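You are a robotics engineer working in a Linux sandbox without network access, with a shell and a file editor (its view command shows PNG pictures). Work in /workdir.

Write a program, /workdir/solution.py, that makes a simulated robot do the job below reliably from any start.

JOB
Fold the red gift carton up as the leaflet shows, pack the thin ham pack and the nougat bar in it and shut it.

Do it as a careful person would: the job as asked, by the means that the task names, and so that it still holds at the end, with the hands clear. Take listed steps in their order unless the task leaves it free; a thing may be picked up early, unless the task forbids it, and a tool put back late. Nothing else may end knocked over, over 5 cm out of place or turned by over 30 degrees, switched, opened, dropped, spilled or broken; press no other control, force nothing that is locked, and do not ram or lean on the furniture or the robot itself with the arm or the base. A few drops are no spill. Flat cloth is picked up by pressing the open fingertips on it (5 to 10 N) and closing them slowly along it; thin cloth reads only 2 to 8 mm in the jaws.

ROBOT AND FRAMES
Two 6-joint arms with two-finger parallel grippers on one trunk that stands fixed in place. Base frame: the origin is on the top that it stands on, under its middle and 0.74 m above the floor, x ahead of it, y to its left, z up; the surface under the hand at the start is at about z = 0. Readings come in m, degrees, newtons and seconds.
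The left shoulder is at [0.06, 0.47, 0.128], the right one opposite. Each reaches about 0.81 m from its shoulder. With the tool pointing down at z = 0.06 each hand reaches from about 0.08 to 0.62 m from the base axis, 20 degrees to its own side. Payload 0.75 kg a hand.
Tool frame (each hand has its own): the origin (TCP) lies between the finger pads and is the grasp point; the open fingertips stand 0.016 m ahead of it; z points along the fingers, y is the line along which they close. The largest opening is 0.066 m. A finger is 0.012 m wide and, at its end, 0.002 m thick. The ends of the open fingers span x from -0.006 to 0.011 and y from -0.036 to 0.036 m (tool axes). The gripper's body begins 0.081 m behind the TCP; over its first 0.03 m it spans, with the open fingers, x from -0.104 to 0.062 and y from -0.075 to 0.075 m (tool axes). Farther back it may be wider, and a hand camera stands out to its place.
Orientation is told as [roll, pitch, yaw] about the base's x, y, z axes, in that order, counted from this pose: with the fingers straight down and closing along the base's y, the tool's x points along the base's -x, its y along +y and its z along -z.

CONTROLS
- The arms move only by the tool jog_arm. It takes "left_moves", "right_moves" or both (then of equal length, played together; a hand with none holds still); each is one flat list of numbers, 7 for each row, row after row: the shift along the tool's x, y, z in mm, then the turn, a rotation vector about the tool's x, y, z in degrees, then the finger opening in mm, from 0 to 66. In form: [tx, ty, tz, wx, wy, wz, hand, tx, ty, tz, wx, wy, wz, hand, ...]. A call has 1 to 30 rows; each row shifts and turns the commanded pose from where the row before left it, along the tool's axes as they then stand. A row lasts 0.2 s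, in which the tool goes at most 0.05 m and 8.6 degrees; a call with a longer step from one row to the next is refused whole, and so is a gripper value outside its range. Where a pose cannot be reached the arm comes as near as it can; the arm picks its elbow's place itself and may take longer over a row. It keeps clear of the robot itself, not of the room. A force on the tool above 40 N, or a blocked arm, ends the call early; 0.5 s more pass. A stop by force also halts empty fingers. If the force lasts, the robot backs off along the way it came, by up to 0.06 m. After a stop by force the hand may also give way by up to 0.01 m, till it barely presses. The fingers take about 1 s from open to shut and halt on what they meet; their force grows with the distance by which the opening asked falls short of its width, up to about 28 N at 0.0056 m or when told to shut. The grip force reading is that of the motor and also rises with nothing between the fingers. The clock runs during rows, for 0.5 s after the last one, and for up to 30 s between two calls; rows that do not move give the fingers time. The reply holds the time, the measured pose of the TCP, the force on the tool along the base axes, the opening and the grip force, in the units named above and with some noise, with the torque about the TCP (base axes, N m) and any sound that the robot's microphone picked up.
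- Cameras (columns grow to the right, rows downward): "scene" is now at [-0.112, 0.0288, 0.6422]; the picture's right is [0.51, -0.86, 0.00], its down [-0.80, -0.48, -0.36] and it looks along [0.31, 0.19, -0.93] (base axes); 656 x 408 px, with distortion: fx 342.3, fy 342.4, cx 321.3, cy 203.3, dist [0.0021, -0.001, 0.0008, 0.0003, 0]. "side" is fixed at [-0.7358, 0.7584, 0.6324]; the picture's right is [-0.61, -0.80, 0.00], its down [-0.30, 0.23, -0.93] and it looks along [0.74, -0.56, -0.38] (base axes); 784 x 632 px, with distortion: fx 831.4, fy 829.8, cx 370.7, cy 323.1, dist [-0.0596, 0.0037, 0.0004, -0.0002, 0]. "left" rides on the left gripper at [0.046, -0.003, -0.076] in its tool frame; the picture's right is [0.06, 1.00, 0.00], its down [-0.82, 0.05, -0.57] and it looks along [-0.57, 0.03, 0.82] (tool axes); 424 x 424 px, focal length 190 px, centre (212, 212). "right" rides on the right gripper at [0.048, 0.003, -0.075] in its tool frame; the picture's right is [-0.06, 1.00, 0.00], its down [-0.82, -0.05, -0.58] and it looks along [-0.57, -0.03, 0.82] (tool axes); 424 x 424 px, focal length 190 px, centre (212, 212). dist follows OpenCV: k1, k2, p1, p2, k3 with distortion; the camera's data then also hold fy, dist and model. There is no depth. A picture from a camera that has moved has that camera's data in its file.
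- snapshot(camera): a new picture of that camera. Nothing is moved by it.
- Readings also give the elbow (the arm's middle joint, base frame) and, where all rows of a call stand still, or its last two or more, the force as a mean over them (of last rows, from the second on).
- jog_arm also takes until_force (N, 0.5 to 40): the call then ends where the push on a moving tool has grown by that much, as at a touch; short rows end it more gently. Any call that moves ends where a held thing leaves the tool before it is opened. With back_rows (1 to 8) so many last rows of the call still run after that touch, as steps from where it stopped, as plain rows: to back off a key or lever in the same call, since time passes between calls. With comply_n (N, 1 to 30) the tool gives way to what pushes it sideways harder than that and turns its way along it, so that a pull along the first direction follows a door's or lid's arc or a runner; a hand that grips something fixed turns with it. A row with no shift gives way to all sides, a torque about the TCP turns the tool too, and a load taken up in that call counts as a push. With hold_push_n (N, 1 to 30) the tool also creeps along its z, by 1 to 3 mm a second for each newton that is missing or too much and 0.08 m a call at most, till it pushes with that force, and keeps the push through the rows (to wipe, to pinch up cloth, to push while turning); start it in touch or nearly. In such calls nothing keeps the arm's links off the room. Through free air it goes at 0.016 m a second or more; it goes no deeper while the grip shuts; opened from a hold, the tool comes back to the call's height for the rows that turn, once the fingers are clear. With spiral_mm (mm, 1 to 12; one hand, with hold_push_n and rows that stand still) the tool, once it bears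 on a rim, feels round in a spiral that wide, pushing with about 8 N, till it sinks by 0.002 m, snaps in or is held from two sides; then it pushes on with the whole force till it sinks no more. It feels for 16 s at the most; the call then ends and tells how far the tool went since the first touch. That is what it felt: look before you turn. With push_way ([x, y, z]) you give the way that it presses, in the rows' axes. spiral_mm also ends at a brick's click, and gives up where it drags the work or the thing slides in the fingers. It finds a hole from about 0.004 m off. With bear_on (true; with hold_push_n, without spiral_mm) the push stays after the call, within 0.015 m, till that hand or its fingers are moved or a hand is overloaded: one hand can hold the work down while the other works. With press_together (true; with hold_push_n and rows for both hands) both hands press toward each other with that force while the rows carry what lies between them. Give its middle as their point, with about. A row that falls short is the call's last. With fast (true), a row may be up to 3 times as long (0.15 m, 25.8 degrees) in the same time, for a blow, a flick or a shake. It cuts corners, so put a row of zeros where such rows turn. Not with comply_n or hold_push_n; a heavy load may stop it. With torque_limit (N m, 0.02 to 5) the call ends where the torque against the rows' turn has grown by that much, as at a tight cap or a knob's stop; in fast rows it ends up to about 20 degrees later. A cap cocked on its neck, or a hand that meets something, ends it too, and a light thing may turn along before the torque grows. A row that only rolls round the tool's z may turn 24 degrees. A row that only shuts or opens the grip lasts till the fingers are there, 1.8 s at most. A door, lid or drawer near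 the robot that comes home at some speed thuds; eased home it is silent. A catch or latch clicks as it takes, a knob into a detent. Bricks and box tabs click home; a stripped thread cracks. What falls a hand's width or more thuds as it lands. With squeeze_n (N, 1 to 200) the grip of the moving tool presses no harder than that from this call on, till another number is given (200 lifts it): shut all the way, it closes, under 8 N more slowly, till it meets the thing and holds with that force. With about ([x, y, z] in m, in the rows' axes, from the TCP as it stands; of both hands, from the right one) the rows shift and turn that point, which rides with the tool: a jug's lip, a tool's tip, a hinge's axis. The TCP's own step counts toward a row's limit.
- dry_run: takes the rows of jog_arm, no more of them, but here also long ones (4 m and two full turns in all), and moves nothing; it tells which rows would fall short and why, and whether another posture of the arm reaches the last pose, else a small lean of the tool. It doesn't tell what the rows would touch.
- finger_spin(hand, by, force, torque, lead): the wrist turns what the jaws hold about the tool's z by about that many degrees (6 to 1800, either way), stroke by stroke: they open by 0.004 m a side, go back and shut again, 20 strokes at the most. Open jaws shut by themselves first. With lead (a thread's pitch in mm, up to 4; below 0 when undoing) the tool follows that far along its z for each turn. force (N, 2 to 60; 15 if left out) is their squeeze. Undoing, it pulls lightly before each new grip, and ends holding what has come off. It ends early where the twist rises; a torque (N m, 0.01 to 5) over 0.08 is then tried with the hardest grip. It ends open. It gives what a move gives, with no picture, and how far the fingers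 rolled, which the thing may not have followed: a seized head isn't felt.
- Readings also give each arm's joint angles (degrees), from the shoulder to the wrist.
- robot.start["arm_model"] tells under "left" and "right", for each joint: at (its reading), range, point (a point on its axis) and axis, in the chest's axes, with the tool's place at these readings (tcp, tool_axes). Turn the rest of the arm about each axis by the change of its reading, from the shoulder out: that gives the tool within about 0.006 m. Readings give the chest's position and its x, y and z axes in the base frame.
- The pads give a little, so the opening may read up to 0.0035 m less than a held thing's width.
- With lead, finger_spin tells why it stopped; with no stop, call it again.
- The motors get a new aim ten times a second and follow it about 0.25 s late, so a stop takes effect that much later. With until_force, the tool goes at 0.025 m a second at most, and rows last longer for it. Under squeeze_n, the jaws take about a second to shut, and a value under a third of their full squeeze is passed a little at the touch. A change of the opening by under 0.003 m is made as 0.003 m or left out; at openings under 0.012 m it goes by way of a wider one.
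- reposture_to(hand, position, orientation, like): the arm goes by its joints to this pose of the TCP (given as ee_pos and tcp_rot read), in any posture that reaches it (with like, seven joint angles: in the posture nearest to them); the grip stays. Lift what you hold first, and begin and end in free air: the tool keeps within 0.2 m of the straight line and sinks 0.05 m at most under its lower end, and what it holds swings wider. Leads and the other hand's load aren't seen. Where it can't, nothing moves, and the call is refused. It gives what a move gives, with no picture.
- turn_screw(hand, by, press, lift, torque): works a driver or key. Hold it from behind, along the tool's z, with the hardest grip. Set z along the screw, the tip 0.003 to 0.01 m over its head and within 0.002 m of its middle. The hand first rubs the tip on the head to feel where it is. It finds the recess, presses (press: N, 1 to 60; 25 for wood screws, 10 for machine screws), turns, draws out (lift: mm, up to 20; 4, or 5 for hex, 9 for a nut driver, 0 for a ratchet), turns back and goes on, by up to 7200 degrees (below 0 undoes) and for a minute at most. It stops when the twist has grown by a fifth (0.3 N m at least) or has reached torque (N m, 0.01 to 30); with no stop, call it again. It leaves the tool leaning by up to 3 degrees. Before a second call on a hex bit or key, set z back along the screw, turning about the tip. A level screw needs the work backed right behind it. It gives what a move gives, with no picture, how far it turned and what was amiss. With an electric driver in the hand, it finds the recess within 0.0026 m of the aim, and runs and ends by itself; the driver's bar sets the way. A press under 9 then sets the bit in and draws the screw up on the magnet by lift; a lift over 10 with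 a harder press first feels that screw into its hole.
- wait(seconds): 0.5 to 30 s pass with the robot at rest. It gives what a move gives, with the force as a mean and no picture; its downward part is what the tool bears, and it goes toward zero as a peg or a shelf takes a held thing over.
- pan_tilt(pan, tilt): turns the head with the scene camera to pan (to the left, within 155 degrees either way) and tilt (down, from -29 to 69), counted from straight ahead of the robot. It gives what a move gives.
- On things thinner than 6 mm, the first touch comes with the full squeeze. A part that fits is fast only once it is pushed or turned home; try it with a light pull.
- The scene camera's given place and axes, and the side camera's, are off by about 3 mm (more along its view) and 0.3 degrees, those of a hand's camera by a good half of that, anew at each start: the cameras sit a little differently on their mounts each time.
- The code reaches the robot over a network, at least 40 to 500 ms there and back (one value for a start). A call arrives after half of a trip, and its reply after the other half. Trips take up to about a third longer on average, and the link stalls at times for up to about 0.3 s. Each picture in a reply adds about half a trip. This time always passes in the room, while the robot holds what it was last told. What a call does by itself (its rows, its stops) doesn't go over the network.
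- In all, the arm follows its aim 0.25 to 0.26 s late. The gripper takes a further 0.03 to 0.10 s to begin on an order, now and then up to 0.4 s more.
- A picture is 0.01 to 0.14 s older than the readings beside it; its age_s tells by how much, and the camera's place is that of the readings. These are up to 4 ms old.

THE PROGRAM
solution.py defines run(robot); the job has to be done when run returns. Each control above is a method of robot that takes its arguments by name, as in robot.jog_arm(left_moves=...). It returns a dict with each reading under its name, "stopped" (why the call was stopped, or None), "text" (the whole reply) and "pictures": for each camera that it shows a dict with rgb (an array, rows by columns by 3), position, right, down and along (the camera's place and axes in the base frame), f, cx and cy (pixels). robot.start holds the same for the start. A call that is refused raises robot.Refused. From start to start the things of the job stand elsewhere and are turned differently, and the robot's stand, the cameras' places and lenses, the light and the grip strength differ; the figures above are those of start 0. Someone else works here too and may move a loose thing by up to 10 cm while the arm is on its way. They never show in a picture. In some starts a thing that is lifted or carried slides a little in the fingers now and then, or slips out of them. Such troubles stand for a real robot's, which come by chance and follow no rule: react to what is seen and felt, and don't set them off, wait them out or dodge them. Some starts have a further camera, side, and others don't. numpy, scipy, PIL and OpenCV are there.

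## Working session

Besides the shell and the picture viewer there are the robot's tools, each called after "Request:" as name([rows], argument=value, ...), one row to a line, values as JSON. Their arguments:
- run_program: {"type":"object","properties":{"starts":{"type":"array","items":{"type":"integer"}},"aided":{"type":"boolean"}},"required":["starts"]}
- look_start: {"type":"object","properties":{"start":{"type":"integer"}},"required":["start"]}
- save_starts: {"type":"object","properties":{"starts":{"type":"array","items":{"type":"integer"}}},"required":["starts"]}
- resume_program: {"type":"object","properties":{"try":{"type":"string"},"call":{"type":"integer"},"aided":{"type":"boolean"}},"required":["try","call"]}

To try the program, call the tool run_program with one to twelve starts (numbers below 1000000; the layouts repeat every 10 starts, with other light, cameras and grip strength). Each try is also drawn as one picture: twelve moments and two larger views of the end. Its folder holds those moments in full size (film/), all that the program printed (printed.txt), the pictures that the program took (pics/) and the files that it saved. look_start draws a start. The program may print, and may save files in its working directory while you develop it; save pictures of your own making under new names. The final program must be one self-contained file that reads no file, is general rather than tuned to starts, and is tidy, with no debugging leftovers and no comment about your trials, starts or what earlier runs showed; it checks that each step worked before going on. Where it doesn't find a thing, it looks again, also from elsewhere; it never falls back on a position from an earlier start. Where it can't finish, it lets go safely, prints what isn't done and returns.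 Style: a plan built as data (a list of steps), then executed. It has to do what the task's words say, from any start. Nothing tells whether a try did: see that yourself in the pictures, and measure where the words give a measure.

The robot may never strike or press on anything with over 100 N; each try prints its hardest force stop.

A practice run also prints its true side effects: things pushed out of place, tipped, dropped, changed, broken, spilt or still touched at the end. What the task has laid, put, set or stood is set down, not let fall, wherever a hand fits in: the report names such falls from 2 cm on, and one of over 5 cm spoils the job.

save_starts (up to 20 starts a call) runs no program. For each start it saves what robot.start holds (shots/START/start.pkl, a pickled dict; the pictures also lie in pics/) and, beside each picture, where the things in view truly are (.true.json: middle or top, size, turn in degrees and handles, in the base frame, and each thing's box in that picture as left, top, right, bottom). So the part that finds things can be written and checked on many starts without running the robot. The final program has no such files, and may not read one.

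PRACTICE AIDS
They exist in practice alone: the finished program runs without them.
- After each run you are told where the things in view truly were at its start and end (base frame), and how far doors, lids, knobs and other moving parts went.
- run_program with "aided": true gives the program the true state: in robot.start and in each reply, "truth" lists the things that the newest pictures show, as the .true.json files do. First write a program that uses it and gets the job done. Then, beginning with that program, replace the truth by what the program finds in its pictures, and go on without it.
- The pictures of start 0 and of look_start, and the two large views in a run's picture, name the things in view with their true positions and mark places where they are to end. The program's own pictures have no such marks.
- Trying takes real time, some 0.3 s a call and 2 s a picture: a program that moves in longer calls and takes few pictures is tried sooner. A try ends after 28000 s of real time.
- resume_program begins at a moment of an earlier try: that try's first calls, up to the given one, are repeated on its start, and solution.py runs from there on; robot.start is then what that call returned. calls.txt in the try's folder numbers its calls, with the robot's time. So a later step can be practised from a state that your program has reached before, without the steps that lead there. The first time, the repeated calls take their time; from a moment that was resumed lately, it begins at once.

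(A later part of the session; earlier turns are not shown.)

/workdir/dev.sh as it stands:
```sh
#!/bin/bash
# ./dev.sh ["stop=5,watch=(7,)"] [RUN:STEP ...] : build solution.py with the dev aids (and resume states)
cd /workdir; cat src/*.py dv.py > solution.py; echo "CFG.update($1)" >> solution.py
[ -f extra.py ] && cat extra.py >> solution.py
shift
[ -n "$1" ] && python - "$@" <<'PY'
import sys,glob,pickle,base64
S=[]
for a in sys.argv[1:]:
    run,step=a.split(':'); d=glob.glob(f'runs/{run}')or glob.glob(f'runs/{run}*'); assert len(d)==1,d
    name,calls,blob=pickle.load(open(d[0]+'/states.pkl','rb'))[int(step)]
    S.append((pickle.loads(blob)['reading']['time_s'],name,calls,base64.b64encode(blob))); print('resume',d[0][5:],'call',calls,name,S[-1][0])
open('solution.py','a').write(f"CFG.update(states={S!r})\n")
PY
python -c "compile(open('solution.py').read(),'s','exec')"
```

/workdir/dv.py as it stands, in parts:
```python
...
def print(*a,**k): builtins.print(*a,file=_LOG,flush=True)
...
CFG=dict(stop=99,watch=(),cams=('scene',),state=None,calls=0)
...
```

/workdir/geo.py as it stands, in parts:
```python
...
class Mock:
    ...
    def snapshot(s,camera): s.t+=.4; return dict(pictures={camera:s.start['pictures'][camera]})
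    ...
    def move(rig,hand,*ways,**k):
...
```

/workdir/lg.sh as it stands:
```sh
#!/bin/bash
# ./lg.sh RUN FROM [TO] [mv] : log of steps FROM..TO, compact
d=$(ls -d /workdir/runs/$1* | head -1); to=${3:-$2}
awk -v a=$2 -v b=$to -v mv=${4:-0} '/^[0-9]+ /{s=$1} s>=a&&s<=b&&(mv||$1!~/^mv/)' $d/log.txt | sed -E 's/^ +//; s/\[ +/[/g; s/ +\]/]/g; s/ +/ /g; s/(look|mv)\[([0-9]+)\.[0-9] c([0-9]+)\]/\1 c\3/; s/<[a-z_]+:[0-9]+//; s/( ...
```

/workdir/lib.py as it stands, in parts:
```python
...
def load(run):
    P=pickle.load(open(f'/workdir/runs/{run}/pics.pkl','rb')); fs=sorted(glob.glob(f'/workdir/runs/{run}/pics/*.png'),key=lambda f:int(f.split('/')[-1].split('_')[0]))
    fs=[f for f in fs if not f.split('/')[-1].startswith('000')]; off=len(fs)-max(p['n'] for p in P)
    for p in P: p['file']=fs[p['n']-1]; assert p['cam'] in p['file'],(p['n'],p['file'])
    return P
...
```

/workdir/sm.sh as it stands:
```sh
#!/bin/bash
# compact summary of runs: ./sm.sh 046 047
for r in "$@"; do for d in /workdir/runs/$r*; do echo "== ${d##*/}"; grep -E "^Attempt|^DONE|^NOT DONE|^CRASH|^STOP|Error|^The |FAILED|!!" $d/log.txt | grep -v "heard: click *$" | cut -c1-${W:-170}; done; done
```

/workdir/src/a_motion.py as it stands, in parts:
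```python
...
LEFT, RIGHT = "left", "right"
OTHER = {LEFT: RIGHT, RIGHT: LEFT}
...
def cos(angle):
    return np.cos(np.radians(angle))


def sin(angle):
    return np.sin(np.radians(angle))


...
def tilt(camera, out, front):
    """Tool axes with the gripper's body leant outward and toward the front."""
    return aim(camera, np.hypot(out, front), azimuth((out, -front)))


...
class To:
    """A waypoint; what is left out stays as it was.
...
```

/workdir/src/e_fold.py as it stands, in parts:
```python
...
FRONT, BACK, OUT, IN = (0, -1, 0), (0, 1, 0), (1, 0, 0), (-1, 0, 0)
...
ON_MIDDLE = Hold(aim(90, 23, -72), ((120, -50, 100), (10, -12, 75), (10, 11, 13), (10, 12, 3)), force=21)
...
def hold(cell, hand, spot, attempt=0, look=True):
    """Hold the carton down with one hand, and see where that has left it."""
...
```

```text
start 43: the program ran to its end; ended at 1460 s after 546 calls; force stops 0; side effects: none; picture: runs/070_start43/film.png
truly, at the start (base frame, m): red gift carton middle [0.29, 0.275, 0.002], turned -149.0 degrees; thin ham pack middle [0.204, 0.503, 0.009], turned -162.0 degrees; red gift carton inside top [0.292, 0.271, 0.003], turned -149.0 degrees; nougat bar middle [0.098, -0.103, 0.008], turned 176.0 degrees; barrel lid middle [0.31, -0.405, 0.014], turned -90.0 degrees; sealing ring middle [0.31, -0.49, 0.005], turned -90.0 degrees; nozzle holder middle [0.312, -0.572, 0.016], turned -80.0 degrees; red gift carton left front ear middle [0.34, 0.386, 0.002], turned to -0.0 degrees (shut 90.0, open 0.0); red gift carton front wall middle [0.253, 0.334, 0.002], turned to 0.0 degrees (shut 90.0, open 0.0); round nozzle middle [0.215, -0.437, 0.029], turned -90.0 degrees; star nozzle middle [0.215, -0.502, 0.029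], turned -90.0 degrees; red gift carton left outer wall middle [0.386, 0.333, 0.002], turned to -0.0 degrees (shut 90.0, open 0.0); red gift carton left wall top middle [0.411, 0.349, 0.002], turned to -0.0 degrees (shut 90.0, open 0.0); nozzle block middle [0.215, -0.532, 0.027], turned -90.0 degrees; red gift carton left back ear middle [0.411, 0.269, 0.002], turned to 0.0 degrees (shut 90.0, open 0.0); red gift carton back wall middle [0.326, 0.215, 0.002], turned to -0.0 degrees (shut 90.0, open 0.0)
truly, at the end (base frame, m): red gift carton middle [0.313, -0.06, 0.002], turned -82.0 degrees; thin ham pack middle [0.32, -0.056, 0.012], turned 97.0 degrees; red gift carton inside top [0.317, -0.06, 0.003], turned -82.0 degrees; nougat bar middle [0.318, -0.056, 0.028], turned 98.0 degrees; barrel lid middle [0.31, -0.405, 0.014], turned -90.0 degrees; round nozzle middle [0.215, -0.437, 0.029], turned -90.0 degrees; sealing ring middle [0.31, -0.49, 0.005], turned -90.0 degrees; red gift carton right wall top middle [0.326, -0.142, 0.054], turned to 91.9 degrees (shut 90.0, open 0.0); red gift carton right lid wing middle [0.322, -0.135, 0.064], turned to 89.5 degrees (shut 90.0, open 0.0); star nozzle middle [0.215, -0.502, 0.029], turned -90.0 degrees; red gift carton right outer wall middle [0.326, -0.146, 0.028], turned to 89.5 degrees (shut 90.0, open 0.0); red gift carton right front ear middle [0.301, -0.146, 0.026], turned to 89.3 degrees (shut 90.0, open 0.0); red gift carton right inner wall middle [0.325, -0.138, 0.029], turned to 87.3 degrees (shut 90.0, open 0.0); red gift carton right back ear middle [0.35, -0.139, 0.026], turned to 89.3 degrees (shut 90.0, open 0.0); nozzle block middle [0.215, -0.532, 0.027], turned -90.0 degrees; nozzle holder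 middle [0.312, -0.572, 0.016], turned -80.0 degrees
truly, parts that move: red gift carton left front ear turns from 90 (shut) to 0 (open) degrees: -0 at the start, -26.8 to 158.6 on the way, 89.3 at the end; red gift carton front wall turns from 90 (shut) to 0 (open) degrees: 0 at the start, 0 to 145.8 on the way, 90.8 at the end; red gift carton left outer wall turns from 90 (shut) to 0 (open) degrees: -0 at the start, -0.2 to 90.6 on the way, 89.5 at the end; red gift carton left wall top turns from 90 (shut) to 0 (open) degrees: -0 at the start, -0.1 to 98.9 on the way, 93.9 at the end; red gift carton left back ear turns from 90 (shut) to 0 (open) degrees: 0 at the start, -4 to 155.2 on the way, 90 at the end; red gift carton back wall turns from 90 (shut) to 0 (open) degrees: -0 at the start, -0 to 91.5 on the way, 91.1 at the end; red gift carton left inner wall turns from 90 (shut) to 0 (open) degrees: -0 at the start, -0 to 109.4 on the way, 85.4 at the end; red gift carton right front ear turns from 90 (shut) to 0 (open) degrees: -0 at the start, -26.8 to 152.1 on the way, 89.3 at the end
NOT DONE shut the lid

start 49: the program ran to its end; ended at 950 s after 312 calls; force stops 0; side effects: none; picture: runs/070_start49/film.png
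truly, at the start (base frame, m): red gift carton middle [0.306, 0.181, 0.002], turned 121.0 degrees; thin ham pack middle [0.32, 0.498, 0.009], turned 95.0 degrees; red gift carton inside top [0.302, 0.179, 0.003], turned 121.0 degrees; nougat bar middle [0.31, -0.115, 0.008], turned -114.0 degrees; sealing ring middle [0.31, -0.49, 0.005], turned -90.0 degrees; barrel lid middle [0.31, -0.405, 0.014], turned -90.0 degrees; nozzle holder middle [0.312, -0.572, 0.016], turned -80.0 degrees; red gift carton right front ear middle [0.313, 0.302, 0.002], turned to -0.0 degrees (shut 90.0, open 0.0); star nozzle middle [0.215, -0.502, 0.029], turned -90.0 degrees; round nozzle middle [0.215, -0.437, 0.029], turned -90.0 degrees; red gift carton right wall top middle [0.233, 0.303, 0.002], turned to -0.0 degrees (shut 90.0, open 0.0); red gift carton right outer wall middle [0.248, 0.277, 0.002], turned to -0.0 degrees (shut 90.0, open 0.0); red gift carton right inner wall middle [0.218, 0.328, 0.002], turned to -0.0 degrees (shut 90.0, open 0.0); nozzle block middle [0.215, -0.532, 0.027], turned -90.0 degrees; flat nozzle middle [0.215, -0.567, 0.029], turned -90.0 degrees; red gift carton front wall middle [0.366, 0.216, 0.002], turned to 0.0 degrees (shut 90.0, open 0.0)
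truly, at the end (base frame, m): red gift carton middle [0.303, -0.015, 0.002], turned -88.0 degrees; thin ham pack middle [0.32, 0.498, 0.009], turned 95.0 degrees; red gift carton inside top [0.307, -0.015, 0.003], turned -88.0 degrees; nougat bar middle [0.091, -0.255, 0.008], turned -89.0 degrees; barrel lid middle [0.31, -0.405, 0.014], turned -90.0 degrees; round nozzle middle [0.215, -0.437, 0.029], turned -90.0 degrees; red gift carton right inner wall middle [0.309, -0.186, 0.002], turned to -0.9 degrees (shut 90.0, open 0.0); red gift carton right lid wing middle [0.36, -0.106, 0.095], turned to -0.0 degrees (shut 90.0, open 0.0); sealing ring middle [0.31, -0.49, 0.005], turned -90.0 degrees; star nozzle middle [0.215, -0.502, 0.029], turned -90.0 degrees; red gift carton right wall top middle [0.308, -0.157, 0.002], turned to 0.2 degrees (shut 90.0, open 0.0); red gift carton left inner wall middle [0.296, 0.156, 0.002], turned to 0.0 degrees (shut 90.0, open 0.0); red gift carton left lid wing middle [0.353, 0.08, 0.095], turned to -0.0 degrees (shut 90.0, open 0.0); red gift carton right outer wall middle [0.307, -0.127, 0.002], turned to 0.5 degrees (shut 90.0, open 0.0); red gift carton left wall top middle [0.297, 0.127, 0.002], turned to 0.8 degrees (shut 90.0, open 0.0); nozzle block middle [0.215, -0.532, 0.027], turned -90.0 degrees
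truly, parts that move: red gift carton right front ear turns from 90 (shut) to 0 (open) degrees: -0 at the start, -19.5 to 156.7 on the way, 88.9 at the end; red gift carton right wall top turns from 90 (shut) to 0 (open) degrees: -0 at the start, -0.9 to 0.3 on the way, 0.2 at the end; red gift carton right outer wall turns from 90 (shut) to 0 (open) degrees: -0 at the start, -0 to 3.3 on the way, 0.5 at the end; red gift carton right inner wall turns from 90 (shut) to 0 (open) degrees: -0 at the start, -1 to 0.1 on the way, -0.9 at the end; red gift carton front wall turns from 90 (shut) to 0 (open) degrees: 0 at the start, 0 to 143.1 on the way, 81 at the end; red gift carton right back ear turns from 90 (shut) to 0 (open) degrees: 0 at the start, -1.1 to 156.2 on the way, 89.5 at the end; red gift carton back wall turns from 90 (shut) to 0 (open) degrees: -0 at the start, -0 to 87.3 on the way, 79.8 at the end; red gift carton right lid wing turns from 90 (shut) to 0 (open) degrees: 0 at the start, 0 to 0.2 on the way, -0 at the end
NOT DONE lift the right end flap

start 50: the program ran to its end; ended at 714 s after 270 calls; force stops 0; side effects: none; picture: runs/070_start50/film.png
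truly, at the start (base frame, m): red gift carton middle [0.316, 0.006, 0.002], turned -80.0 degrees; thin ham pack middle [0.217, 0.285, 0.009], turned -9.0 degrees; red gift carton inside top [0.32, 0.006, 0.003], turned -80.0 degrees; nougat bar middle [0.104, -0.055, 0.008], turned 67.0 degrees; red gift carton right outer wall middle [0.336, -0.105, 0.002], turned to -0.0 degrees (shut 90.0, open 0.0); red gift carton right back ear middle [0.401, -0.082, 0.002], turned to 0.0 degrees (shut 90.0, open 0.0); red gift carton right wall top middle [0.341, -0.135, 0.002], turned to -0.0 degrees (shut 90.0, open 0.0); red gift carton back wall middle [0.385, 0.018, 0.002], turned to -0.0 degrees (shut 90.0, open 0.0); red gift carton right front ear middle [0.267, -0.106, 0.002], turned to -0.0 degrees (shut 90.0, open 0.0); red gift carton right inner wall middle [0.346, -0.163, 0.002], turned to -0.0 degrees (shut 90.0, open 0.0); red gift carton front wall middle [0.247, -0.007, 0.002], turned to 0.0 degrees (shut 90.0, open 0.0); red gift carton right lid wing middle [0.469, -0.062, 0.002], turned to 0.0 degrees (shut 90.0, open 0.0); red gift carton lid middle [0.452, 0.03, 0.002], turned to -0.0 degrees (shut 90.0, open 0.0); red gift carton left inner wall middle [0.286, 0.174, 0.002], turned to -0.0 degrees (shut 90.0, open 0.0); red gift carton left wall top middle [0.291, 0.146, 0.002], turned to -0.0 degrees (shut 90.0, open 0.0); red gift carton left back ear middle [0.365, 0.117, 0.002], turned to 0.0 degrees (shut 90.0, open 0.0)
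truly, at the end (base frame, m): red gift carton middle [0.307, 0.003, 0.002], turned -89.0 degrees; thin ham pack middle [0.095, 0.26, 0.009], turned -91.0 degrees; red gift carton inside top [0.311, 0.004, 0.003], turned -89.0 degrees; nougat bar middle [0.091, -0.256, 0.008], turned 90.0 degrees; barrel lid middle [0.31, -0.455, 0.014], turned -90.0 degrees; round nozzle middle [0.215, -0.488, 0.029], turned -90.0 degrees; red gift carton left inner wall middle [0.304, 0.175, 0.002], turned to 0.0 degrees (shut 90.0, open 0.0); red gift carton right inner wall middle [0.309, -0.168, 0.003], turned to -0.3 degrees (shut 90.0, open 0.0); red gift carton left lid wing middle [0.358, 0.098, 0.095], turned to -0.0 degrees (shut 90.0, open 0.0); red gift carton right lid wing middle [0.361, -0.089, 0.095], turned to -0.0 degrees (shut 90.0, open 0.0); red gift carton left wall top middle [0.305, 0.146, 0.002], turned to 0.0 degrees (shut 90.0, open 0.0); sealing ring middle [0.31, -0.54, 0.005], turned -90.0 degrees; red gift carton right wall top middle [0.309, -0.139, 0.002], turned to -0.4 degrees (shut 90.0, open 0.0); star nozzle middle [0.215, -0.553, 0.029], turned -90.0 degrees; red gift carton left back ear middle [0.353, 0.105, 0.026], turned to -0.9 degrees (shut 90.0, open 0.0); red gift carton left front ear middle [0.256, 0.103, 0.026], turned to -6.4 degrees (shut 90.0, open 0.0)
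truly, parts that move: red gift carton right outer wall turns from 90 (shut) to 0 (open) degrees: -0 at the start, -0 to 3.3 on the way, 1 at the end; red gift carton right back ear turns from 90 (shut) to 0 (open) degrees: 0 at the start, -1.1 to 154.4 on the way, 90.7 at the end; red gift carton right wall top turns from 90 (shut) to 0 (open) degrees: -0 at the start, -0.6 to -0 on the way, -0.4 at the end; red gift carton back wall turns from 90 (shut) to 0 (open) degrees: -0 at the start, -0 to 86 on the way, 80.2 at the end; red gift carton right front ear turns from 90 (shut) to 0 (open) degrees: -0 at the start, -19 to 160.5 on the way, 87.5 at the end; red gift carton right inner wall turns from 90 (shut) to 0 (open) degrees: -0 at the start, -0.6 to -0 on the way, -0.3 at the end; red gift carton front wall turns from 90 (shut) to 0 (open) degrees: 0 at the start, 0 to 143 on the way, 81.6 at the end; red gift carton right lid wing turns from 90 (shut) to 0 (open) degrees: 0 at the start, 0 to 0.2 on the way, -0 at the end
NOT DONE lift the right end flap

start 51: the program ran to its end; ended at 1144 s after 444 calls; force stops 0; side effects: none; picture: runs/070_start51/film.png
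truly, at the start (base frame, m): red gift carton middle [0.255, 0.159, 0.002], turned -147.0 degrees; thin ham pack middle [0.17, 0.354, 0.009], turned -167.0 degrees; red gift carton inside top [0.257, 0.156, 0.003], turned -147.0 degrees; nougat bar middle [0.089, -0.177, 0.008], turned 37.0 degrees; barrel lid middle [0.31, -0.405, 0.014], turned -90.0 degrees; sealing ring middle [0.31, -0.49, 0.005], turned -90.0 degrees; nozzle holder middle [0.312, -0.572, 0.016], turned -80.0 degrees; round nozzle middle [0.215, -0.437, 0.029], turned -90.0 degrees; star nozzle middle [0.215, -0.502, 0.029], turned -90.0 degrees; nozzle block middle [0.215, -0.532, 0.027], turned -90.0 degrees; flat nozzle middle [0.215, -0.567, 0.029], turned -90.0 degrees; red gift carton left front ear middle [0.301, 0.271, 0.002], turned to -0.0 degrees (shut 90.0, open 0.0); red gift carton left inner wall middle [0.398, 0.253, 0.002], turned to -0.0 degrees (shut 90.0, open 0.0); red gift carton left wall top middle [0.374, 0.237, 0.002], turned to -0.0 degrees (shut 90.0, open 0.0); red gift carton left outer wall middle [0.349, 0.221, 0.002], turned to -0.0 degrees (shut 90.0, open 0.0); red gift carton front wall middle [0.216, 0.217, 0.002], turned to 0.0 degrees (shut 90.0, open 0.0)
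truly, at the end (base frame, m): red gift carton middle [0.302, -0.021, 0.002], turned -89.0 degrees; thin ham pack middle [0.305, -0.016, 0.012], turned -89.0 degrees; red gift carton inside top [0.306, -0.021, 0.003], turned -89.0 degrees; nougat bar middle [0.305, -0.021, 0.028], turned 92.0 degrees; barrel lid middle [0.31, -0.405, 0.014], turned -90.0 degrees; round nozzle middle [0.215, -0.437, 0.029], turned -90.0 degrees; sealing ring middle [0.31, -0.49, 0.005], turned -90.0 degrees; star nozzle middle [0.215, -0.502, 0.029], turned -90.0 degrees; red gift carton right wall top middle [0.304, -0.104, 0.054], turned to 93.6 degrees (shut 90.0, open 0.0); nozzle block middle [0.215, -0.532, 0.027], turned -90.0 degrees; red gift carton right outer wall middle [0.304, -0.107, 0.028], turned to 89.5 degrees (shut 90.0, open 0.0); red gift carton right back ear middle [0.328, -0.103, 0.026], turned to 89.3 degrees (shut 90.0, open 0.0); red gift carton right front ear middle [0.278, -0.104, 0.027], turned to 89.3 degrees (shut 90.0, open 0.0); red gift carton right inner wall middle [0.304, -0.1, 0.028], turned to 85.6 degrees (shut 90.0, open 0.0); nozzle holder middle [0.312, -0.572, 0.016], turned -80.0 degrees; red gift carton right lid wing middle [0.305, -0.095, 0.034], turned to 92.2 degrees (shut 90.0, open 0.0)
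truly, parts that move: red gift carton left front ear turns from 90 (shut) to 0 (open) degrees: -0 at the start, -21 to 157.5 on the way, 89.3 at the end; red gift carton left inner wall turns from 90 (shut) to 0 (open) degrees: -0 at the start, -0 to 109.8 on the way, 85.4 at the end; red gift carton left wall top turns from 90 (shut) to 0 (open) degrees: -0 at the start, -0.1 to 99.1 on the way, 93.8 at the end; red gift carton left outer wall turns from 90 (shut) to 0 (open) degrees: -0 at the start, -0.1 to 90.6 on the way, 89.5 at the end; red gift carton front wall turns from 90 (shut) to 0 (open) degrees: 0 at the start, 0 to 143.7 on the way, 89 at the end; red gift carton left back ear turns from 90 (shut) to 0 (open) degrees: 0 at the start, -4.3 to 157.4 on the way, 89.3 at the end; red gift carton right front ear turns from 90 (shut) to 0 (open) degrees: -0 at the start, -21 to 156.7 on the way, 89.3 at the end; red gift carton right outer wall turns from 90 (shut) to 0 (open) degrees: -0 at the start, -0 to 90.5 on the way, 89.5 at the end

start 56: the program ran to its end; ended at 1250 s after 442 calls; force stops 0; side effects: none; picture: runs/070_start56/film.png
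truly, at the start (base frame, m): red gift carton middle [0.283, 0.251, 0.002], turned -109.0 degrees; thin ham pack middle [0.203, 0.546, 0.009], turned -33.0 degrees; red gift carton inside top [0.287, 0.249, 0.003], turned -109.0 degrees; nougat bar middle [0.314, -0.084, 0.008], turned -78.0 degrees; nozzle holder middle [0.312, -0.522, 0.016], turned -80.0 degrees; sealing ring middle [0.31, -0.44, 0.005], turned -90.0 degrees; barrel lid middle [0.31, -0.355, 0.014], turned -90.0 degrees; star nozzle middle [0.215, -0.452, 0.029], turned -90.0 degrees; flat nozzle middle [0.215, -0.517, 0.029], turned -90.0 degrees; nozzle block middle [0.215, -0.482, 0.027], turned -90.0 degrees; red gift carton left inner wall middle [0.339, 0.413, 0.002], turned to -0.0 degrees (shut 90.0, open 0.0); red gift carton left wall top middle [0.329, 0.385, 0.002], turned to -0.0 degrees (shut 90.0, open 0.0); red gift carton left outer wall middle [0.319, 0.357, 0.002], turned to -0.0 degrees (shut 90.0, open 0.0); red gift carton left back ear middle [0.38, 0.324, 0.002], turned to 0.0 degrees (shut 90.0, open 0.0); red gift carton left front ear middle [0.251, 0.368, 0.002], turned to -0.0 degrees (shut 90.0, open 0.0); gift box leaflet middle [0.599, 0.357, 0.133], turned -83.0 degrees
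truly, at the end (base frame, m): red gift carton middle [0.309, -0.011, 0.002], turned -87.0 degrees; thin ham pack middle [0.314, -0.009, 0.012], turned -88.0 degrees; red gift carton inside top [0.313, -0.011, 0.003], turned -87.0 degrees; nougat bar middle [0.313, -0.012, 0.028], turned -86.0 degrees; barrel lid middle [0.31, -0.355, 0.014], turned -90.0 degrees; round nozzle middle [0.215, -0.387, 0.029], turned -90.0 degrees; sealing ring middle [0.31, -0.44, 0.005], turned -90.0 degrees; star nozzle middle [0.215, -0.452, 0.029], turned -90.0 degrees; nozzle block middle [0.215, -0.482, 0.027], turned -90.0 degrees; nozzle holder middle [0.312, -0.522, 0.016], turned -80.0 degrees; flat nozzle middle [0.215, -0.517, 0.029], turned -90.0 degrees; red gift carton right wall top middle [0.314, -0.094, 0.054], turned to 92.3 degrees (shut 90.0, open 0.0); red gift carton right outer wall middle [0.314, -0.097, 0.028], turned to 89.5 degrees (shut 90.0, open 0.0); red gift carton right front ear middle [0.289, -0.095, 0.027], turned to 89.3 degrees (shut 90.0, open 0.0); red gift carton right inner wall middle [0.314, -0.09, 0.029], turned to 86.9 degrees (shut 90.0, open 0.0); red gift carton right back ear middle [0.338, -0.092, 0.026], turned to 89.3 degrees (shut 90.0, open 0.0)
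truly, parts that move: red gift carton left inner wall turns from 90 (shut) to 0 (open) degrees: -0 at the start, -0 to 109.3 on the way, 86.2 at the end; red gift carton left wall top turns from 90 (shut) to 0 (open) degrees: -0 at the start, -0.1 to 98.4 on the way, 93 at the end; red gift carton left outer wall turns from 90 (shut) to 0 (open) degrees: -0 at the start, -0.2 to 90.5 on the way, 89.5 at the end; red gift carton left back ear turns from 90 (shut) to 0 (open) degrees: 0 at the start, -4.3 to 155.8 on the way, 89.3 at the end; red gift carton left front ear turns from 90 (shut) to 0 (open) degrees: -0 at the start, -20.8 to 157.7 on the way, 89.3 at the end; red gift carton front wall turns from 90 (shut) to 0 (open) degrees: 0 at the start, 0 to 143.6 on the way, 89 at the end; red gift carton back wall turns from 90 (shut) to 0 (open) degrees: -0 at the start, -0 to 91.5 on the way, 91.4 at the end; red gift carton left lid wing turns from 90 (shut) to 0 (open) degrees: 0 at the start, 0 to 161 on the way, 94.3 at the end

start 57: the program ran to its end; ended at 1136 s after 429 calls; force stops 0; side effects: none; picture: runs/070_start57/film.png
truly, at the start (base frame, m): red gift carton middle [0.333, 0.192, 0.002], turned -67.0 degrees; thin ham pack middle [0.123, 0.2, 0.009], turned -159.0 degrees; red gift carton inside top [0.336, 0.194, 0.003], turned -67.0 degrees; nougat bar middle [0.215, -0.08, 0.008], turned 19.0 degrees; barrel lid middle [0.31, -0.405, 0.014], turned -90.0 degrees; sealing ring middle [0.31, -0.49, 0.005], turned -90.0 degrees; nozzle holder middle [0.312, -0.572, 0.016], turned -80.0 degrees; round nozzle middle [0.215, -0.437, 0.029], turned -90.0 degrees; star nozzle middle [0.215, -0.502, 0.029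], turned -90.0 degrees; nozzle block middle [0.215, -0.532, 0.027], turned -90.0 degrees; flat nozzle middle [0.215, -0.567, 0.029], turned -90.0 degrees; red gift carton left inner wall middle [0.265, 0.35, 0.002], turned to -0.0 degrees (shut 90.0, open 0.0); red gift carton left wall top middle [0.276, 0.323, 0.002], turned to -0.0 degrees (shut 90.0, open 0.0); red gift carton left back ear middle [0.355, 0.312, 0.002], turned to 0.0 degrees (shut 90.0, open 0.0); red gift carton left outer wall middle [0.288, 0.295, 0.002], turned to -0.0 degrees (shut 90.0, open 0.0); red gift carton left lid wing middle [0.423, 0.332, 0.002], turned to 0.0 degrees (shut 90.0, open 0.0)
truly, at the end (base frame, m): red gift carton middle [0.308, -0.015, 0.002], turned -88.0 degrees; thin ham pack middle [0.311, -0.009, 0.012], turned -89.0 degrees; red gift carton inside top [0.312, -0.014, 0.003], turned -88.0 degrees; nougat bar middle [0.31, -0.014, 0.028], turned 91.0 degrees; barrel lid middle [0.31, -0.405, 0.014], turned -90.0 degrees; round nozzle middle [0.215, -0.437, 0.029], turned -90.0 degrees; sealing ring middle [0.31, -0.49, 0.005], turned -90.0 degrees; star nozzle middle [0.215, -0.502, 0.029], turned -90.0 degrees; red gift carton right wall top middle [0.31, -0.097, 0.054], turned to 94.2 degrees (shut 90.0, open 0.0); nozzle block middle [0.215, -0.532, 0.027], turned -90.0 degrees; red gift carton right outer wall middle [0.31, -0.101, 0.028], turned to 89.5 degrees (shut 90.0, open 0.0); red gift carton right back ear middle [0.334, -0.096, 0.026], turned to 89.3 degrees (shut 90.0, open 0.0); red gift carton right front ear middle [0.284, -0.098, 0.027], turned to 89.3 degrees (shut 90.0, open 0.0); red gift carton right inner wall middle [0.31, -0.093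, 0.028], turned to 85.0 degrees (shut 90.0, open 0.0); nozzle holder middle [0.312, -0.572, 0.016], turned -80.0 degrees; red gift carton right lid wing middle [0.311, -0.088, 0.034], turned to 94.2 degrees (shut 90.0, open 0.0)
truly, parts that move: red gift carton left inner wall turns from 90 (shut) to 0 (open) degrees: -0 at the start, -0 to 109.6 on the way, 85.9 at the end; red gift carton left wall top turns from 90 (shut) to 0 (open) degrees: -0 at the start, -0 to 99 on the way, 93.3 at the end; red gift carton left back ear turns from 90 (shut) to 0 (open) degrees: 0 at the start, -4.4 to 157.2 on the way, 89.3 at the end; red gift carton left outer wall turns from 90 (shut) to 0 (open) degrees: -0 at the start, -0.2 to 90.5 on the way, 89.5 at the end; red gift carton left lid wing turns from 90 (shut) to 0 (open) degrees: 0 at the start, 0 to 158.7 on the way, 92.4 at the end; red gift carton left front ear turns from 90 (shut) to 0 (open) degrees: -0 at the start, -22.8 to 160.6 on the way, 89.3 at the end; red gift carton back wall turns from 90 (shut) to 0 (open) degrees: -0 at the start, -0 to 91.5 on the way, 91.4 at the end; red gift carton front wall turns from 90 (shut) to 0 (open) degrees: 0 at the start, 0 to 144.4 on the way, 89 at the end
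```

```bash
cd /workdir; W=140 ./sm.sh 070; cat > lifts.py <<'EOF'
import glob,pickle,sys
for d in sorted(glob.glob(f'runs/{sys.argv[1]}*')):
    P=pickle.load(open(d+'/pics.pkl','rb')); o=[]
    for st,s in ((11,'R'),(16,'L')):
        a=[p for p in P if p['step']==st+1][1:2]
        o.append(s+' '+' '.join(str([round(p['true'][s+k]) for k in 'oti']).replace(' ','') for p in a))
    print(d[5:],*o)
EOF
python lifts.py 070
```

```text
== 070_start32
Attempt 1 to put the ham pack aside failed: the ham pack isn't where it was.
Attempt 1 to lift the right end flap failed: the right wall top stands at 0 degrees.
DONE 1180.2 {'F': 90, 'B': 91, 'Lo': 90, 'Ro': 90, 'Lfe': 90, 'Rfe': 89, 'lid': 92, 'tuck': 88, 'Lbe': 89, 'Rbe': 89, 'Rt': 93, 'Ri': 85, 'L
== 070_start42
DONE 1069.5 {'F': 88, 'B': 92, 'Lo': 90, 'Ro': 89, 'Lfe': 90, 'Rfe': 90, 'lid': 92, 'tuck': 88, 'Lbe': 89, 'Rbe': 89, 'Rt': 95, 'Ri': 85, 'L
== 070_start43
Attempt 1 to lift the right end flap failed: the right wall top stands at 1 degrees.
Attempt 1 to pack the ham failed: the ham pack isn't seen in the middle of the carton.
Attempt 1 to shut the lid failed: the lid stands at 50 degrees.
Attempt 2 to shut the lid failed: the lid stands at 53 degrees.
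Attempt 3 to shut the lid failed: the lid stands at 52 degrees.
Attempt 4 to shut the lid failed: the lid stands at 53 degrees.
Attempt 5 to shut the lid failed: the lid stands at 52 degrees.
NOT DONE from shut the lid
== 070_start44
Attempt 1 to lift the right end flap failed: the right wall top stands at -0 degrees.
Attempt 2 to lift the right end flap failed: the right wall top stands at 7 degrees.
      !! 988.0 jog_arm close_end:1339 stopped in row 8 (left hand): the held thing left the tool; the commanded pose is now the measured one
Attempt 1 to pack the ham failed: the ham pack has been moved.
      !! 1298.4 jog_arm shut_lid:1503 stopped in row 12 (right hand): the held thing left the tool; the commanded pose is now the measured o
DONE 1347.7 {'F': 90, 'B': 91, 'Lo': 90, 'Ro': 90, 'Lfe': 89, 'Rfe': 89, 'lid': 92, 'tuck': 88, 'Lbe': 90, 'Rbe': 91, 'Rt': 94, 'Ri': 85, 'L
== 070_start45
Attempt 1 to lift the right end flap failed: the right wall top stands at 4 degrees.
      !! 831.0 jog_arm close_end:1339 stopped in row 8 (left hand): the held thing left the tool; the commanded pose is now the measured one
Attempt 1 to pack the ham failed: the ham pack has been moved.
DONE 1170.1 {'F': 88, 'B': 92, 'Lo': 90, 'Ro': 90, 'Lfe': 89, 'Rfe': 89, 'lid': 92, 'Lt': 94, 'tuck': 88, 'Lbe': 90, 'Rbe': 90, 'Rt': 95, 'R
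== 070_start49
      !! 239.5 jog_arm turn_blank:1074<slide_blank:1090 right hand out of reach, approached as far as the arm can: row 14 (row 14: the arm w
Attempt 1 to slide the blank between the arms failed: a move ended early (out of reach).
Attempt 1 to lift the right end flap failed: the right wall top stands at 0 degrees.
Attempt 2 to lift the right end flap failed: the right wall top stands at -0 degrees.
Attempt 3 to lift the right end flap failed: the right wall top stands at -0 degrees.
Attempt 4 to lift the right end flap failed: the right wall top stands at 1 degrees.
Attempt 5 to lift the right end flap failed: the right wall top stands at 1 degrees.
NOT DONE from lift the right end flap
== 070_start50
Attempt 1 to lift the right end flap failed: the right wall top stands at -0 degrees.
Attempt 2 to lift the right end flap failed: the right wall top stands at -1 degrees.
Attempt 3 to lift the right end flap failed: the right wall top stands at 0 degrees.
Attempt 4 to lift the right end flap failed: the right wall top stands at 1 degrees.
Attempt 5 to lift the right end flap failed: the right wall top stands at 1 degrees.
NOT DONE from lift the right end flap
== 070_start51
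Attempt 1 to lift the right end flap failed: the right wall top stands at 8 degrees.
DONE 1143.4 {'F': 88, 'B': 91, 'Lo': 89, 'Ro': 90, 'Lfe': 90, 'Rfe': 89, 'lid': 92, 'tuck': 88, 'Lbe': 90, 'Rbe': 88, 'Rt': 94, 'Ri': 84, 'L
== 070_start55
Attempt 1 to lift the right end flap failed: the right wall top stands at 5 degrees.
DONE 1118.5 {'F': 89, 'B': 91, 'Lo': 90, 'Ro': 90, 'Lfe': 89, 'Rfe': 89, 'lid': 92, 'tuck': 88, 'Lbe': 89, 'Rbe': 90, 'Rt': 95, 'Ri': 85, 'L
== 070_start56
Attempt 1 to lift the right end flap failed: the right wall top stands at -1 degrees.
Attempt 2 to lift the right end flap failed: the right wall top stands at -0 degrees.
Attempt 3 to lift the right end flap failed: the right wall top stands at 3 degrees.
DONE 1249.0 {'F': 89, 'B': 92, 'Lo': 90, 'Ro': 89, 'Lfe': 89, 'Rfe': 90, 'lid': 92, 'tuck': 88, 'Lbe': 90, 'Rbe': 89, 'Rt': 94, 'Ri': 87, 'L
== 070_start57
Attempt 1 to lift the right end flap failed: the right wall top stands at 1 degrees.
      !! 829.2 jog_arm close_end:1339 stopped in row 8 (left hand): the held thing left the tool; the commanded pose is now the measured one
DONE 1135.4 {'F': 89, 'B': 92, 'Lo': 90, 'Ro': 90, 'Lfe': 89, 'Rfe': 90, 'lid': 92, 'tuck': 88, 'Lbe': 90, 'Rbe': 90, 'Rt': 95, 'Ri': 85, 'L
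== 070_start69
Attempt 1 to lift the right end flap failed: the right wall top stands at 0 degrees.
Attempt 2 to lift the right end flap failed: the right wall top stands at -0 degrees.
Attempt 3 to lift the right end flap failed: the right wall top stands at -1 degrees.
Attempt 4 to lift the right end flap failed: the right wall top stands at 0 degrees.
Attempt 5 to lift the right end flap failed: the right wall top stands at 1 degrees.
NOT DONE from lift the right end flap
070_start32 R [0,13,1] L [0,15,1]
070_start42 R [0,15,-1] L [0,13,1]
070_start43 R [0,13,1] L [0,16,1]
070_start44 R [0,13,1] L [0,16,1]
070_start45 R [3,12,1] L [0,16,1]
070_start49 R  L 
070_start50 R  L 
070_start51 R [3,13,1] L [0,15,1]
070_start55 R [0,16,3] L [0,16,1]
070_start56 R [0,14,1] L [0,16,1]
070_start57 R [0,14,1] L [0,17,1]
070_start69 R  L 
```

```bash
cd /workdir && for s in 69 49 50; do echo "== $s"; W=150 ./lg.sh 070_start$s 11 11 1 | grep "lift_end\|look" | sed 's/|H.*F[0-9]*//' | head -12 ; done
```

```text
== 69
look c235 hold:1159 err[6 4.3 -0.4] n229/0.95 ~B:81 ~lid:8 
c237 lift_end_flap:1287 r to[177 -18 3] e[-1.6 -4.8 0.7] F[12 -6 5] w40.1 
c238 lift_end_flap:1290 r to[151 -18 60] e[-1.2 -2.1 0.6] F[2 -2 -0] w39.1 
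c240 lift_end_flap:1293 r to[240 -18 63] e[0.6 0.1 2.1] F[-3 3 -0] w39.1 
look c241 check_fold:1166 err[5.9 4.5 -0.5] n231/0.96 ~B:82 ~lid:8 ~Rt:0 
look c248 hold:1146 err[5.3 4.4 -0.5] n227/0.94 ~B:81 ~lid:9 
look c251 hold:1159 err[5.1 4 -0.6] n233/0.95 ~B:81 ~lid:9 
c253 lift_end_flap:1287 r to[177 -18 3] e[-1.8 -4.9 0.6] F[12 -4 2] w41.2 
c254 lift_end_flap:1290 r to[151 -18 60] e[-1.7 -2 -0.3] F[3 -2 -1] w39.9 
c256 lift_end_flap:1293 r to[240 -18 63] e[-0.6 0.3 1.3] F[-2 3 -1] w39.9 
look c257 check_fold:1166 err[5.2 4.3 -0.5] n235/0.96 ~B:81 ~lid:9 ~Rt:-0 
look c264 hold:1146 err[5.7 4.3 -0.6] n231/0.93 ~B:81 ~lid:9 
== 49
look c241 hold:1159 err[6 3.9 -0.3] n232/0.95 ~B:82 ~lid:7 
c243 lift_end_flap:1287 r to[177 -18 3] e[-1.6 -3.7 -0.2] F[12 -5 4] w40.3 
c244 lift_end_flap:1290 r to[151 -18 60] e[-2.3 -1.4 0.5] F[3 -2 -0] w38.7 
c246 lift_end_flap:1293 r to[240 -18 63] e[-0.9 0.4 -0.1] F[-2 2 -0] w38.7 
look c247 check_fold:1166 err[5.9 3.3 -0.1] n234/0.95 ~B:82 ~lid:7 ~Rt:0 
look c254 hold:1146 err[5.1 4.5 -0.3] n231/0.93 ~B:81 ~lid:9 
look c257 hold:1159 err[5.2 4 -0.2] n235/0.96 ~B:81 ~lid:8 
c258 lift_end_flap:1287 r to[177 -18 3] e[-1.9 -4.6 -0.1] F[15 -7 7] w41.5 
c259 lift_end_flap:1290 r to[151 -18 60] e[-1.5 -0.8 0.4] F[3 -2 -0] w40.0 
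c261 lift_end_flap:1293 r to[240 -18 63] e[-0.2 -1.5 -0.2] F[-2 2 -1] w40.0 
look c262 check_fold:1166 err[5.2 4.3 -0.1] n236/0.96 ~B:82 ~lid:7 ~Rt:-0 
look c269 hold:1146 err[6 3.9 -0.2] n230/0.92 ~B:82 ~lid:8 
== 50
look c195 hold:1159 err[-1.2 -2.8 0.7] n235/0.96 ~B:81 ~lid:9 
c197 lift_end_flap:1287 r to[177 -18 3] e[-1.7 -2.2 0.6] F[10 -3 3] w40.9 
c198 lift_end_flap:1290 r to[151 -18 60] e[-0.7 -1.2 -0.5] F[3 -2 -1] w39.9 
c200 lift_end_flap:1293 r to[240 -18 63] e[0.8 0 -0.6] F[-2 2 -1] w39.9 
look c201 check_fold:1166 err[-1.2 -2.5 0.8] n234/0.96 ~B:82 ~lid:8 ~Rt:-0 
look c208 hold:1146 err[-1.4 -1.8 0.7] n230/0.91 ~B:81 ~lid:10 
look c211 hold:1159 err[-1.4 -2.1 0.8] n235/0.96 ~B:81 ~lid:9 
c213 lift_end_flap:1287 r to[177 -18 3] e[-1.5 -3.6 0.5] F[13 -5 7] w40.1 
c214 lift_end_flap:1290 r to[151 -18 60] e[-0.8 -1.7 -0.2] F[3 -2 -1] w38.9 
c216 lift_end_flap:1293 r to[240 -18 63] e[0.7 -0.1 -0.3] F[-3 2 -1] w38.9 
look c217 check_fold:1166 err[-1.7 -1.9 0.8] n233/0.95 ~B:81 ~lid:9 ~Rt:-1 
look c224 hold:1146 err[-1.8 -2 0.8] n231/0.93 ~B:81 ~lid:10 
```

```bash
cd /workdir && grep -c "Attempt.*lift" runs/060*/log.txt runs/054*/log.txt | tr '\n' ' '; cat > extra.py <<'EOF'
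def hook(cell,i):
    hand=RIGHT; R=cell.robot
    def lifted(wall, flap, inward, upward, speed=30, y=-18):
        push = (-inward * cos(flap) - upward * sin(flap), 0, upward * cos(flap) - inward * sin(flap))
        edge = 85.6 + 56.4 * cos(wall) + 55 * cos(flap), y, 1.5 + 56.4 * sin(wall) + 55 * sin(flap)
        return To(edge, jaw=OUT, push=push, speed=speed)
    def show(tag):
        R.snapshot(camera='scene'); print('   >>',tag,[round(R.T[n]['now'],1) for n in ('right outer wall','right wall top','right inner wall')])
    hold(cell, OTHER[hand], ON_MIDDLE, 0)
    V=[('new',12,10,[[(0,3,10,.5),(1,12,7,1)],[(4,22,4.5,1.5)]]),
       ('old',12,10,[[(0,3,10,.5),(0,12,9,2)],[(0,22,8,2)]]),
       ('new22',12,10,[[(0,3,10,.5),(1,12,7,1),(4,22,4.5,1.5)]]),
       ('old22',12,10,[[(0,3,10,.5),(0,12,9,2),(0,22,8,2)]]),
       ('slow',12,10,[[(0,3,10,.5,10),(1,12,7,1,15),(4,22,4.5,1.5,20)]]),
       ('lean18',12,18,[[(0,3,10,.5),(1,12,7,1),(4,22,4.5,1.5)]]),
       ('lean3',12,3,[[(0,3,10,.5),(1,12,7,1),(4,22,4.5,1.5)]]),
       ('hi',18,10,[[(0,3,16,.5),(1,12,13,1),(4,22,10,1.5)]]),
       ('keepP',12,10,[[(0,3,12,.5),(0,12,11,2),(4,22,5,2)]])]
    for tag,P,lean,legs in V:
        cell.move(hand, To((225, -18, 40), tilt(-90, lean, 0), 40, jaw=OUT, free=True), To((207, -18, 10), jaw=OUT),
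              To((207, -18, 0), jaw=OUT, speed=40), To(push=(0, 0, -5), seconds=0.4),
              To((197, -18, 0), jaw=OUT, push=(-P, 0, -5), seconds=1))
        for k,leg in enumerate(legs):
            cell.move(hand,*([To(seconds=.6)] if k==0 else []),*(lifted(*a) for a in leg)); show(f'{tag}{k}')
        cell.move(hand, lifted(0,8,0,0), To((212, -18, 15), jaw=OUT)); show('after')
    CFG['steps']=0; raise SystemError('end')
CFG['hook']=hook
EOF
./dev.sh "steps=1" 070_start50:11
```

```text
runs/060_start32/log.txt:0 runs/060_start40/log.txt:0 runs/060_start41/log.txt:0 runs/060_start44/log.txt:0 runs/060_start45/log.txt:0 runs/060_start46/log.txt:0 runs/060_start47/log.txt:1 runs/060_start48/log.txt:0 runs/060_start52/log.txt:0 runs/060_start55/log.txt:0 runs/060_start63/log.txt:0 runs/060_start69/log.txt:0 runs/054_start30/log.txt:0 runs/054_start31/log.txt:0 runs/054_start32/log.txt:0 runs/054_start33/log.txt:0 runs/054_start34/log.txt:0 runs/054_start35/log.txt:0 runs/054_start36/log.txt:0 runs/054_start37/log.txt:0 runs/054_start38/log.txt:0 runs/054_start39/log.txt:0 resume 070_start50 call 194 lift the right end flap 514.6
```

Request:
resume_program(try="070_start50", call=194, aided=true)

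```text
start 50: the program ran to its end; ended at 589 s after 51 calls; force stops 0; side effects: gift is still touched; picture: runs/071_start50/film.png
truly, at the start (base frame, m): red gift carton middle [0.316, 0.006, 0.002], turned -80.0 degrees; thin ham pack middle [0.217, 0.285, 0.009], turned -9.0 degrees; red gift carton inside top [0.32, 0.006, 0.003], turned -80.0 degrees; nougat bar middle [0.104, -0.055, 0.008], turned 67.0 degrees; red gift carton right outer wall middle [0.336, -0.105, 0.002], turned to -0.0 degrees (shut 90.0, open 0.0); red gift carton right back ear middle [0.401, -0.082, 0.002], turned to 0.0 degrees (shut 90.0, open 0.0); red gift carton right wall top middle [0.341, -0.135, 0.002], turned to -0.0 degrees (shut 90.0, open 0.0); red gift carton back wall middle [0.385, 0.018, 0.002], turned to -0.0 degrees (shut 90.0, open 0.0); red gift carton right front ear middle [0.267, -0.106, 0.002], turned to -0.0 degrees (shut 90.0, open 0.0); red gift carton right inner wall middle [0.346, -0.163, 0.002], turned to -0.0 degrees (shut 90.0, open 0.0); red gift carton front wall middle [0.247, -0.007, 0.002], turned to 0.0 degrees (shut 90.0, open 0.0); red gift carton right lid wing middle [0.469, -0.062, 0.002], turned to 0.0 degrees (shut 90.0, open 0.0); red gift carton lid middle [0.452, 0.03, 0.002], turned to -0.0 degrees (shut 90.0, open 0.0); red gift carton left inner wall middle [0.286, 0.174, 0.002], turned to -0.0 degrees (shut 90.0, open 0.0); red gift carton left wall top middle [0.291, 0.146, 0.002], turned to -0.0 degrees (shut 90.0, open 0.0); red gift carton left back ear middle [0.365, 0.117, 0.002], turned to 0.0 degrees (shut 90.0, open 0.0)
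truly, at the end (base frame, m): red gift carton middle [0.304, 0.006, 0.002], turned -89.0 degrees; thin ham pack middle [0.095, 0.26, 0.009], turned -91.0 degrees; red gift carton inside top [0.308, 0.006, 0.003], turned -89.0 degrees; nougat bar middle [0.091, -0.256, 0.008], turned 90.0 degrees; red gift carton right inner wall middle [0.307, -0.165, 0.003], turned to 1.0 degrees (shut 90.0, open 0.0); red gift carton back wall middle [0.352, 0.007, 0.028], turned to 81.0 degrees (shut 90.0, open 0.0); red gift carton front wall middle [0.257, 0.005, 0.027], turned to 81.7 degrees (shut 90.0, open 0.0); red gift carton right wall top middle [0.307, -0.136, 0.002], turned to 0.9 degrees (shut 90.0, open 0.0); red gift carton right outer wall middle [0.306, -0.106, 0.002], turned to 0.3 degrees (shut 90.0, open 0.0); red gift carton lid middle [0.356, 0.007, 0.096], turned to 9.5 degrees (shut 90.0, open 0.0); red gift carton right back ear middle [0.335, -0.075, 0.029], turned to 90.7 degrees (shut 90.0, open 0.0); red gift carton left back ear middle [0.35, 0.108, 0.026], turned to -1.0 degrees (shut 90.0, open 0.0); red gift carton left outer wall middle [0.302, 0.119, 0.002], turned to 0.1 degrees (shut 90.0, open 0.0); red gift carton right front ear middle [0.277, -0.078, 0.029], turned to 87.6 degrees (shut 90.0, open 0.0); red gift carton left front ear middle [0.253, 0.106, 0.026], turned to -6.5 degrees (shut 90.0, open 0.0); red gift carton left lid wing middle [0.354, 0.1, 0.096], turned to -0.0 degrees (shut 90.0, open 0.0)
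truly, parts that move: red gift carton right outer wall turns from 90 (shut) to 0 (open) degrees: -0 at the start, -0 to 9.2 on the way, 0.3 at the end; red gift carton right back ear turns from 90 (shut) to 0 (open) degrees: 0 at the start, -1.1 to 154.4 on the way, 90.7 at the end; red gift carton right wall top turns from 90 (shut) to 0 (open) degrees: -0 at the start, -0.2 to 11 on the way, 0.9 at the end; red gift carton back wall turns from 90 (shut) to 0 (open) degrees: -0 at the start, -0 to 86 on the way, 81 at the end; red gift carton right front ear turns from 90 (shut) to 0 (open) degrees: -0 at the start, -19 to 160.5 on the way, 87.6 at the end; red gift carton right inner wall turns from 90 (shut) to 0 (open) degrees: -0 at the start, -0 to 10.6 on the way, 1 at the end; red gift carton front wall turns from 90 (shut) to 0 (open) degrees: 0 at the start, 0 to 143 on the way, 81.7 at the end; red gift carton right lid wing turns from 90 (shut) to 0 (open) degrees: 0 at the start, 0 to 0.2 on the way, -0 at the end
CRASH
```

```bash
cd /workdir && W=130 ./lg.sh 071 11 11 1 | sed 's/|H.*F[0-9]*//; s/hook:[0-9]* r //' | grep -v "to\[2[0-9][0-9]\|to\[19[0-9] -18 1[0-9]" | head -70
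```

```text
11 lift the right end flap [514.6 c194 cpu0]
look c195 hold:1159 err[-1.2 -2.8 0.7] n234/0.96 ~B:81 ~lid:9 F=82 B=81 lid=10 Lfe=-6 Rfe=88 Rbe=91
c197 hook:1718<<module>:74 r to[177 -18 3] e[-1.8 -2.1 0.3] F[11 -4 6] w41.6 
c198 hook:1722<<module>:74 r to[176 -18 17] e[-1.2 -2 0.4] F[5 -1 -2] w40.9 Ro=4 Rt=4 Ri=3 
>> new0 [4.0, 3.6, 3.1]
c200 hook:1722<<module>:74 r to[173 -18 30] e[-0.4 -2.2 -0.7] F[3 -1 -2] w40.7 Ro=8 Rt=6 Ri=5 
>> new1 [7.8, 5.8, 5.1]
>> after [0.1, 0.7, 0.9]
c204 hook:1718<<module>:74 r to[177 -18 3] e[-2.2 -2.2 0.5] F[11 -2 6] w41.4 
c205 hook:1722<<module>:74 r to[176 -18 16] e[-1.7 -2.2 0.2] F[6 -0 -2] w41.2 Ro=3 Rt=5 Ri=4 
>> old0 [3.1, 4.6, 4.2]
c207 hook:1722<<module>:74 r to[173 -18 26] e[-0.9 -1.7 0.1] F[5 -1 -2] w40.9 Rt=8 Ri=8 
>> old1 [4.2, 8.4, 7.9]
>> after [0.4, 0.9, 1.0]
c211 hook:1718<<module>:74 r to[177 -18 3] e[-2.5 -2.7 0.3] F[10 -3 5] w41.4 
c212 hook:1722<<module>:74 r to[173 -18 30] e[-1.6 -2.8 -0.2] F[2 -0 -3] w40.7 Ro=9 Rt=6 Ri=6 
>> new220 [8.8, 6.4, 5.7]
>> after [0.2, 0.9, 1.0]
c216 hook:1718<<module>:74 r to[177 -18 3] e[-2.2 -2.5 0.5] F[10 -3 5] w41.4 
c217 hook:1722<<module>:74 r to[173 -18 26] e[-1.2 -2.5 -0.8] F[5 -2 -2] w40.9 Ro=4 Rt=8 Ri=8 
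>> old220 [4.2, 8.4, 7.9]
>> after [0.4, 1.0, 1.1]
c221 hook:1718<<module>:74 r to[177 -18 3] e[-2.3 -3.4 0.2] F[11 -4 6] w41.4 
c222 hook:1722<<module>:74 r to[173 -18 30] e[-1.6 -3.2 -0.3] F[3 -2 -2] w40.5 Ro=9 Rt=6 Ri=6 
>> slow0 [8.9, 6.4, 5.7]
>> after [0.1, 0.8, 1.0]
c226 hook:1718<<module>:74 r to[178 -18 6] e[-2.4 -2 0.9] F[9 -3 4] w41.2 
c227 hook:1722<<module>:74 r to[174 -18 32] e[-1.6 -2 0.8] F[3 -0 -2] w40.5 Ro=9 Rt=6 Ri=5 
>> lean180 [9.2, 6.1, 5.3]
c229 hook:1723<<module>:74 r to[193 -18 21] e[1 -0.3 -0.8] F[-3 2 -1] w40.3 Ro=0 Rt=1 Ri=1 
>> after [0.0, 0.7, 0.9]
c231 hook:1718<<module>:74 r to[177 -18 1] e[-2 -1.4 0.6] F[11 -3 7] w41.2 
c232 hook:1722<<module>:74 r to[173 -18 27] e[-1 -1.5 -0.1] F[3 0 -3] w40.7 Ro=8 Rt=6 Ri=5 
>> lean30 [7.8, 6.0, 5.4]
>> after [0.2, 0.9, 1.0]
c236 hook:1718<<module>:74 r to[177 -18 3] e[-3.3 -3.5 0.6] F[16 -4 5] w42.0 
c237 hook:1722<<module>:74 r to[173 -18 30] e[-3 -3.5 -0.7] F[5 -1 -2] w41.2 Ro=4 Rt=11 Ri=11 
>> hi0 [3.7, 11.0, 10.6]
>> after [0.3, 1.0, 1.0]
c241 hook:1718<<module>:74 r to[177 -18 3] e[-3 -2.4 0.5] F[11 -2 5] w41.4 
c242 hook:1722<<module>:74 r to[173 -18 30] e[-2.2 -2.2 -0.7] F[4 -2 -2] w40.7 Ro=7 Rt=7 Ri=7 
>> keepP0 [7.3, 7.4, 7.0]
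>> after [0.3, 0.9, 1.0]
CRASH Traceback (most recent call last):
File "solution.py", line 1693, in run
if 'hook' in CFG: CFG['hook'](cell,i)
~~~~~~~~~~~^^^^^^^^
File "solution.py", line 1724, in hook
CFG['steps']=0; raise SystemError('end')
^^^^^^^^^^^^^^^^^^^^^^^^
SystemError: end
```

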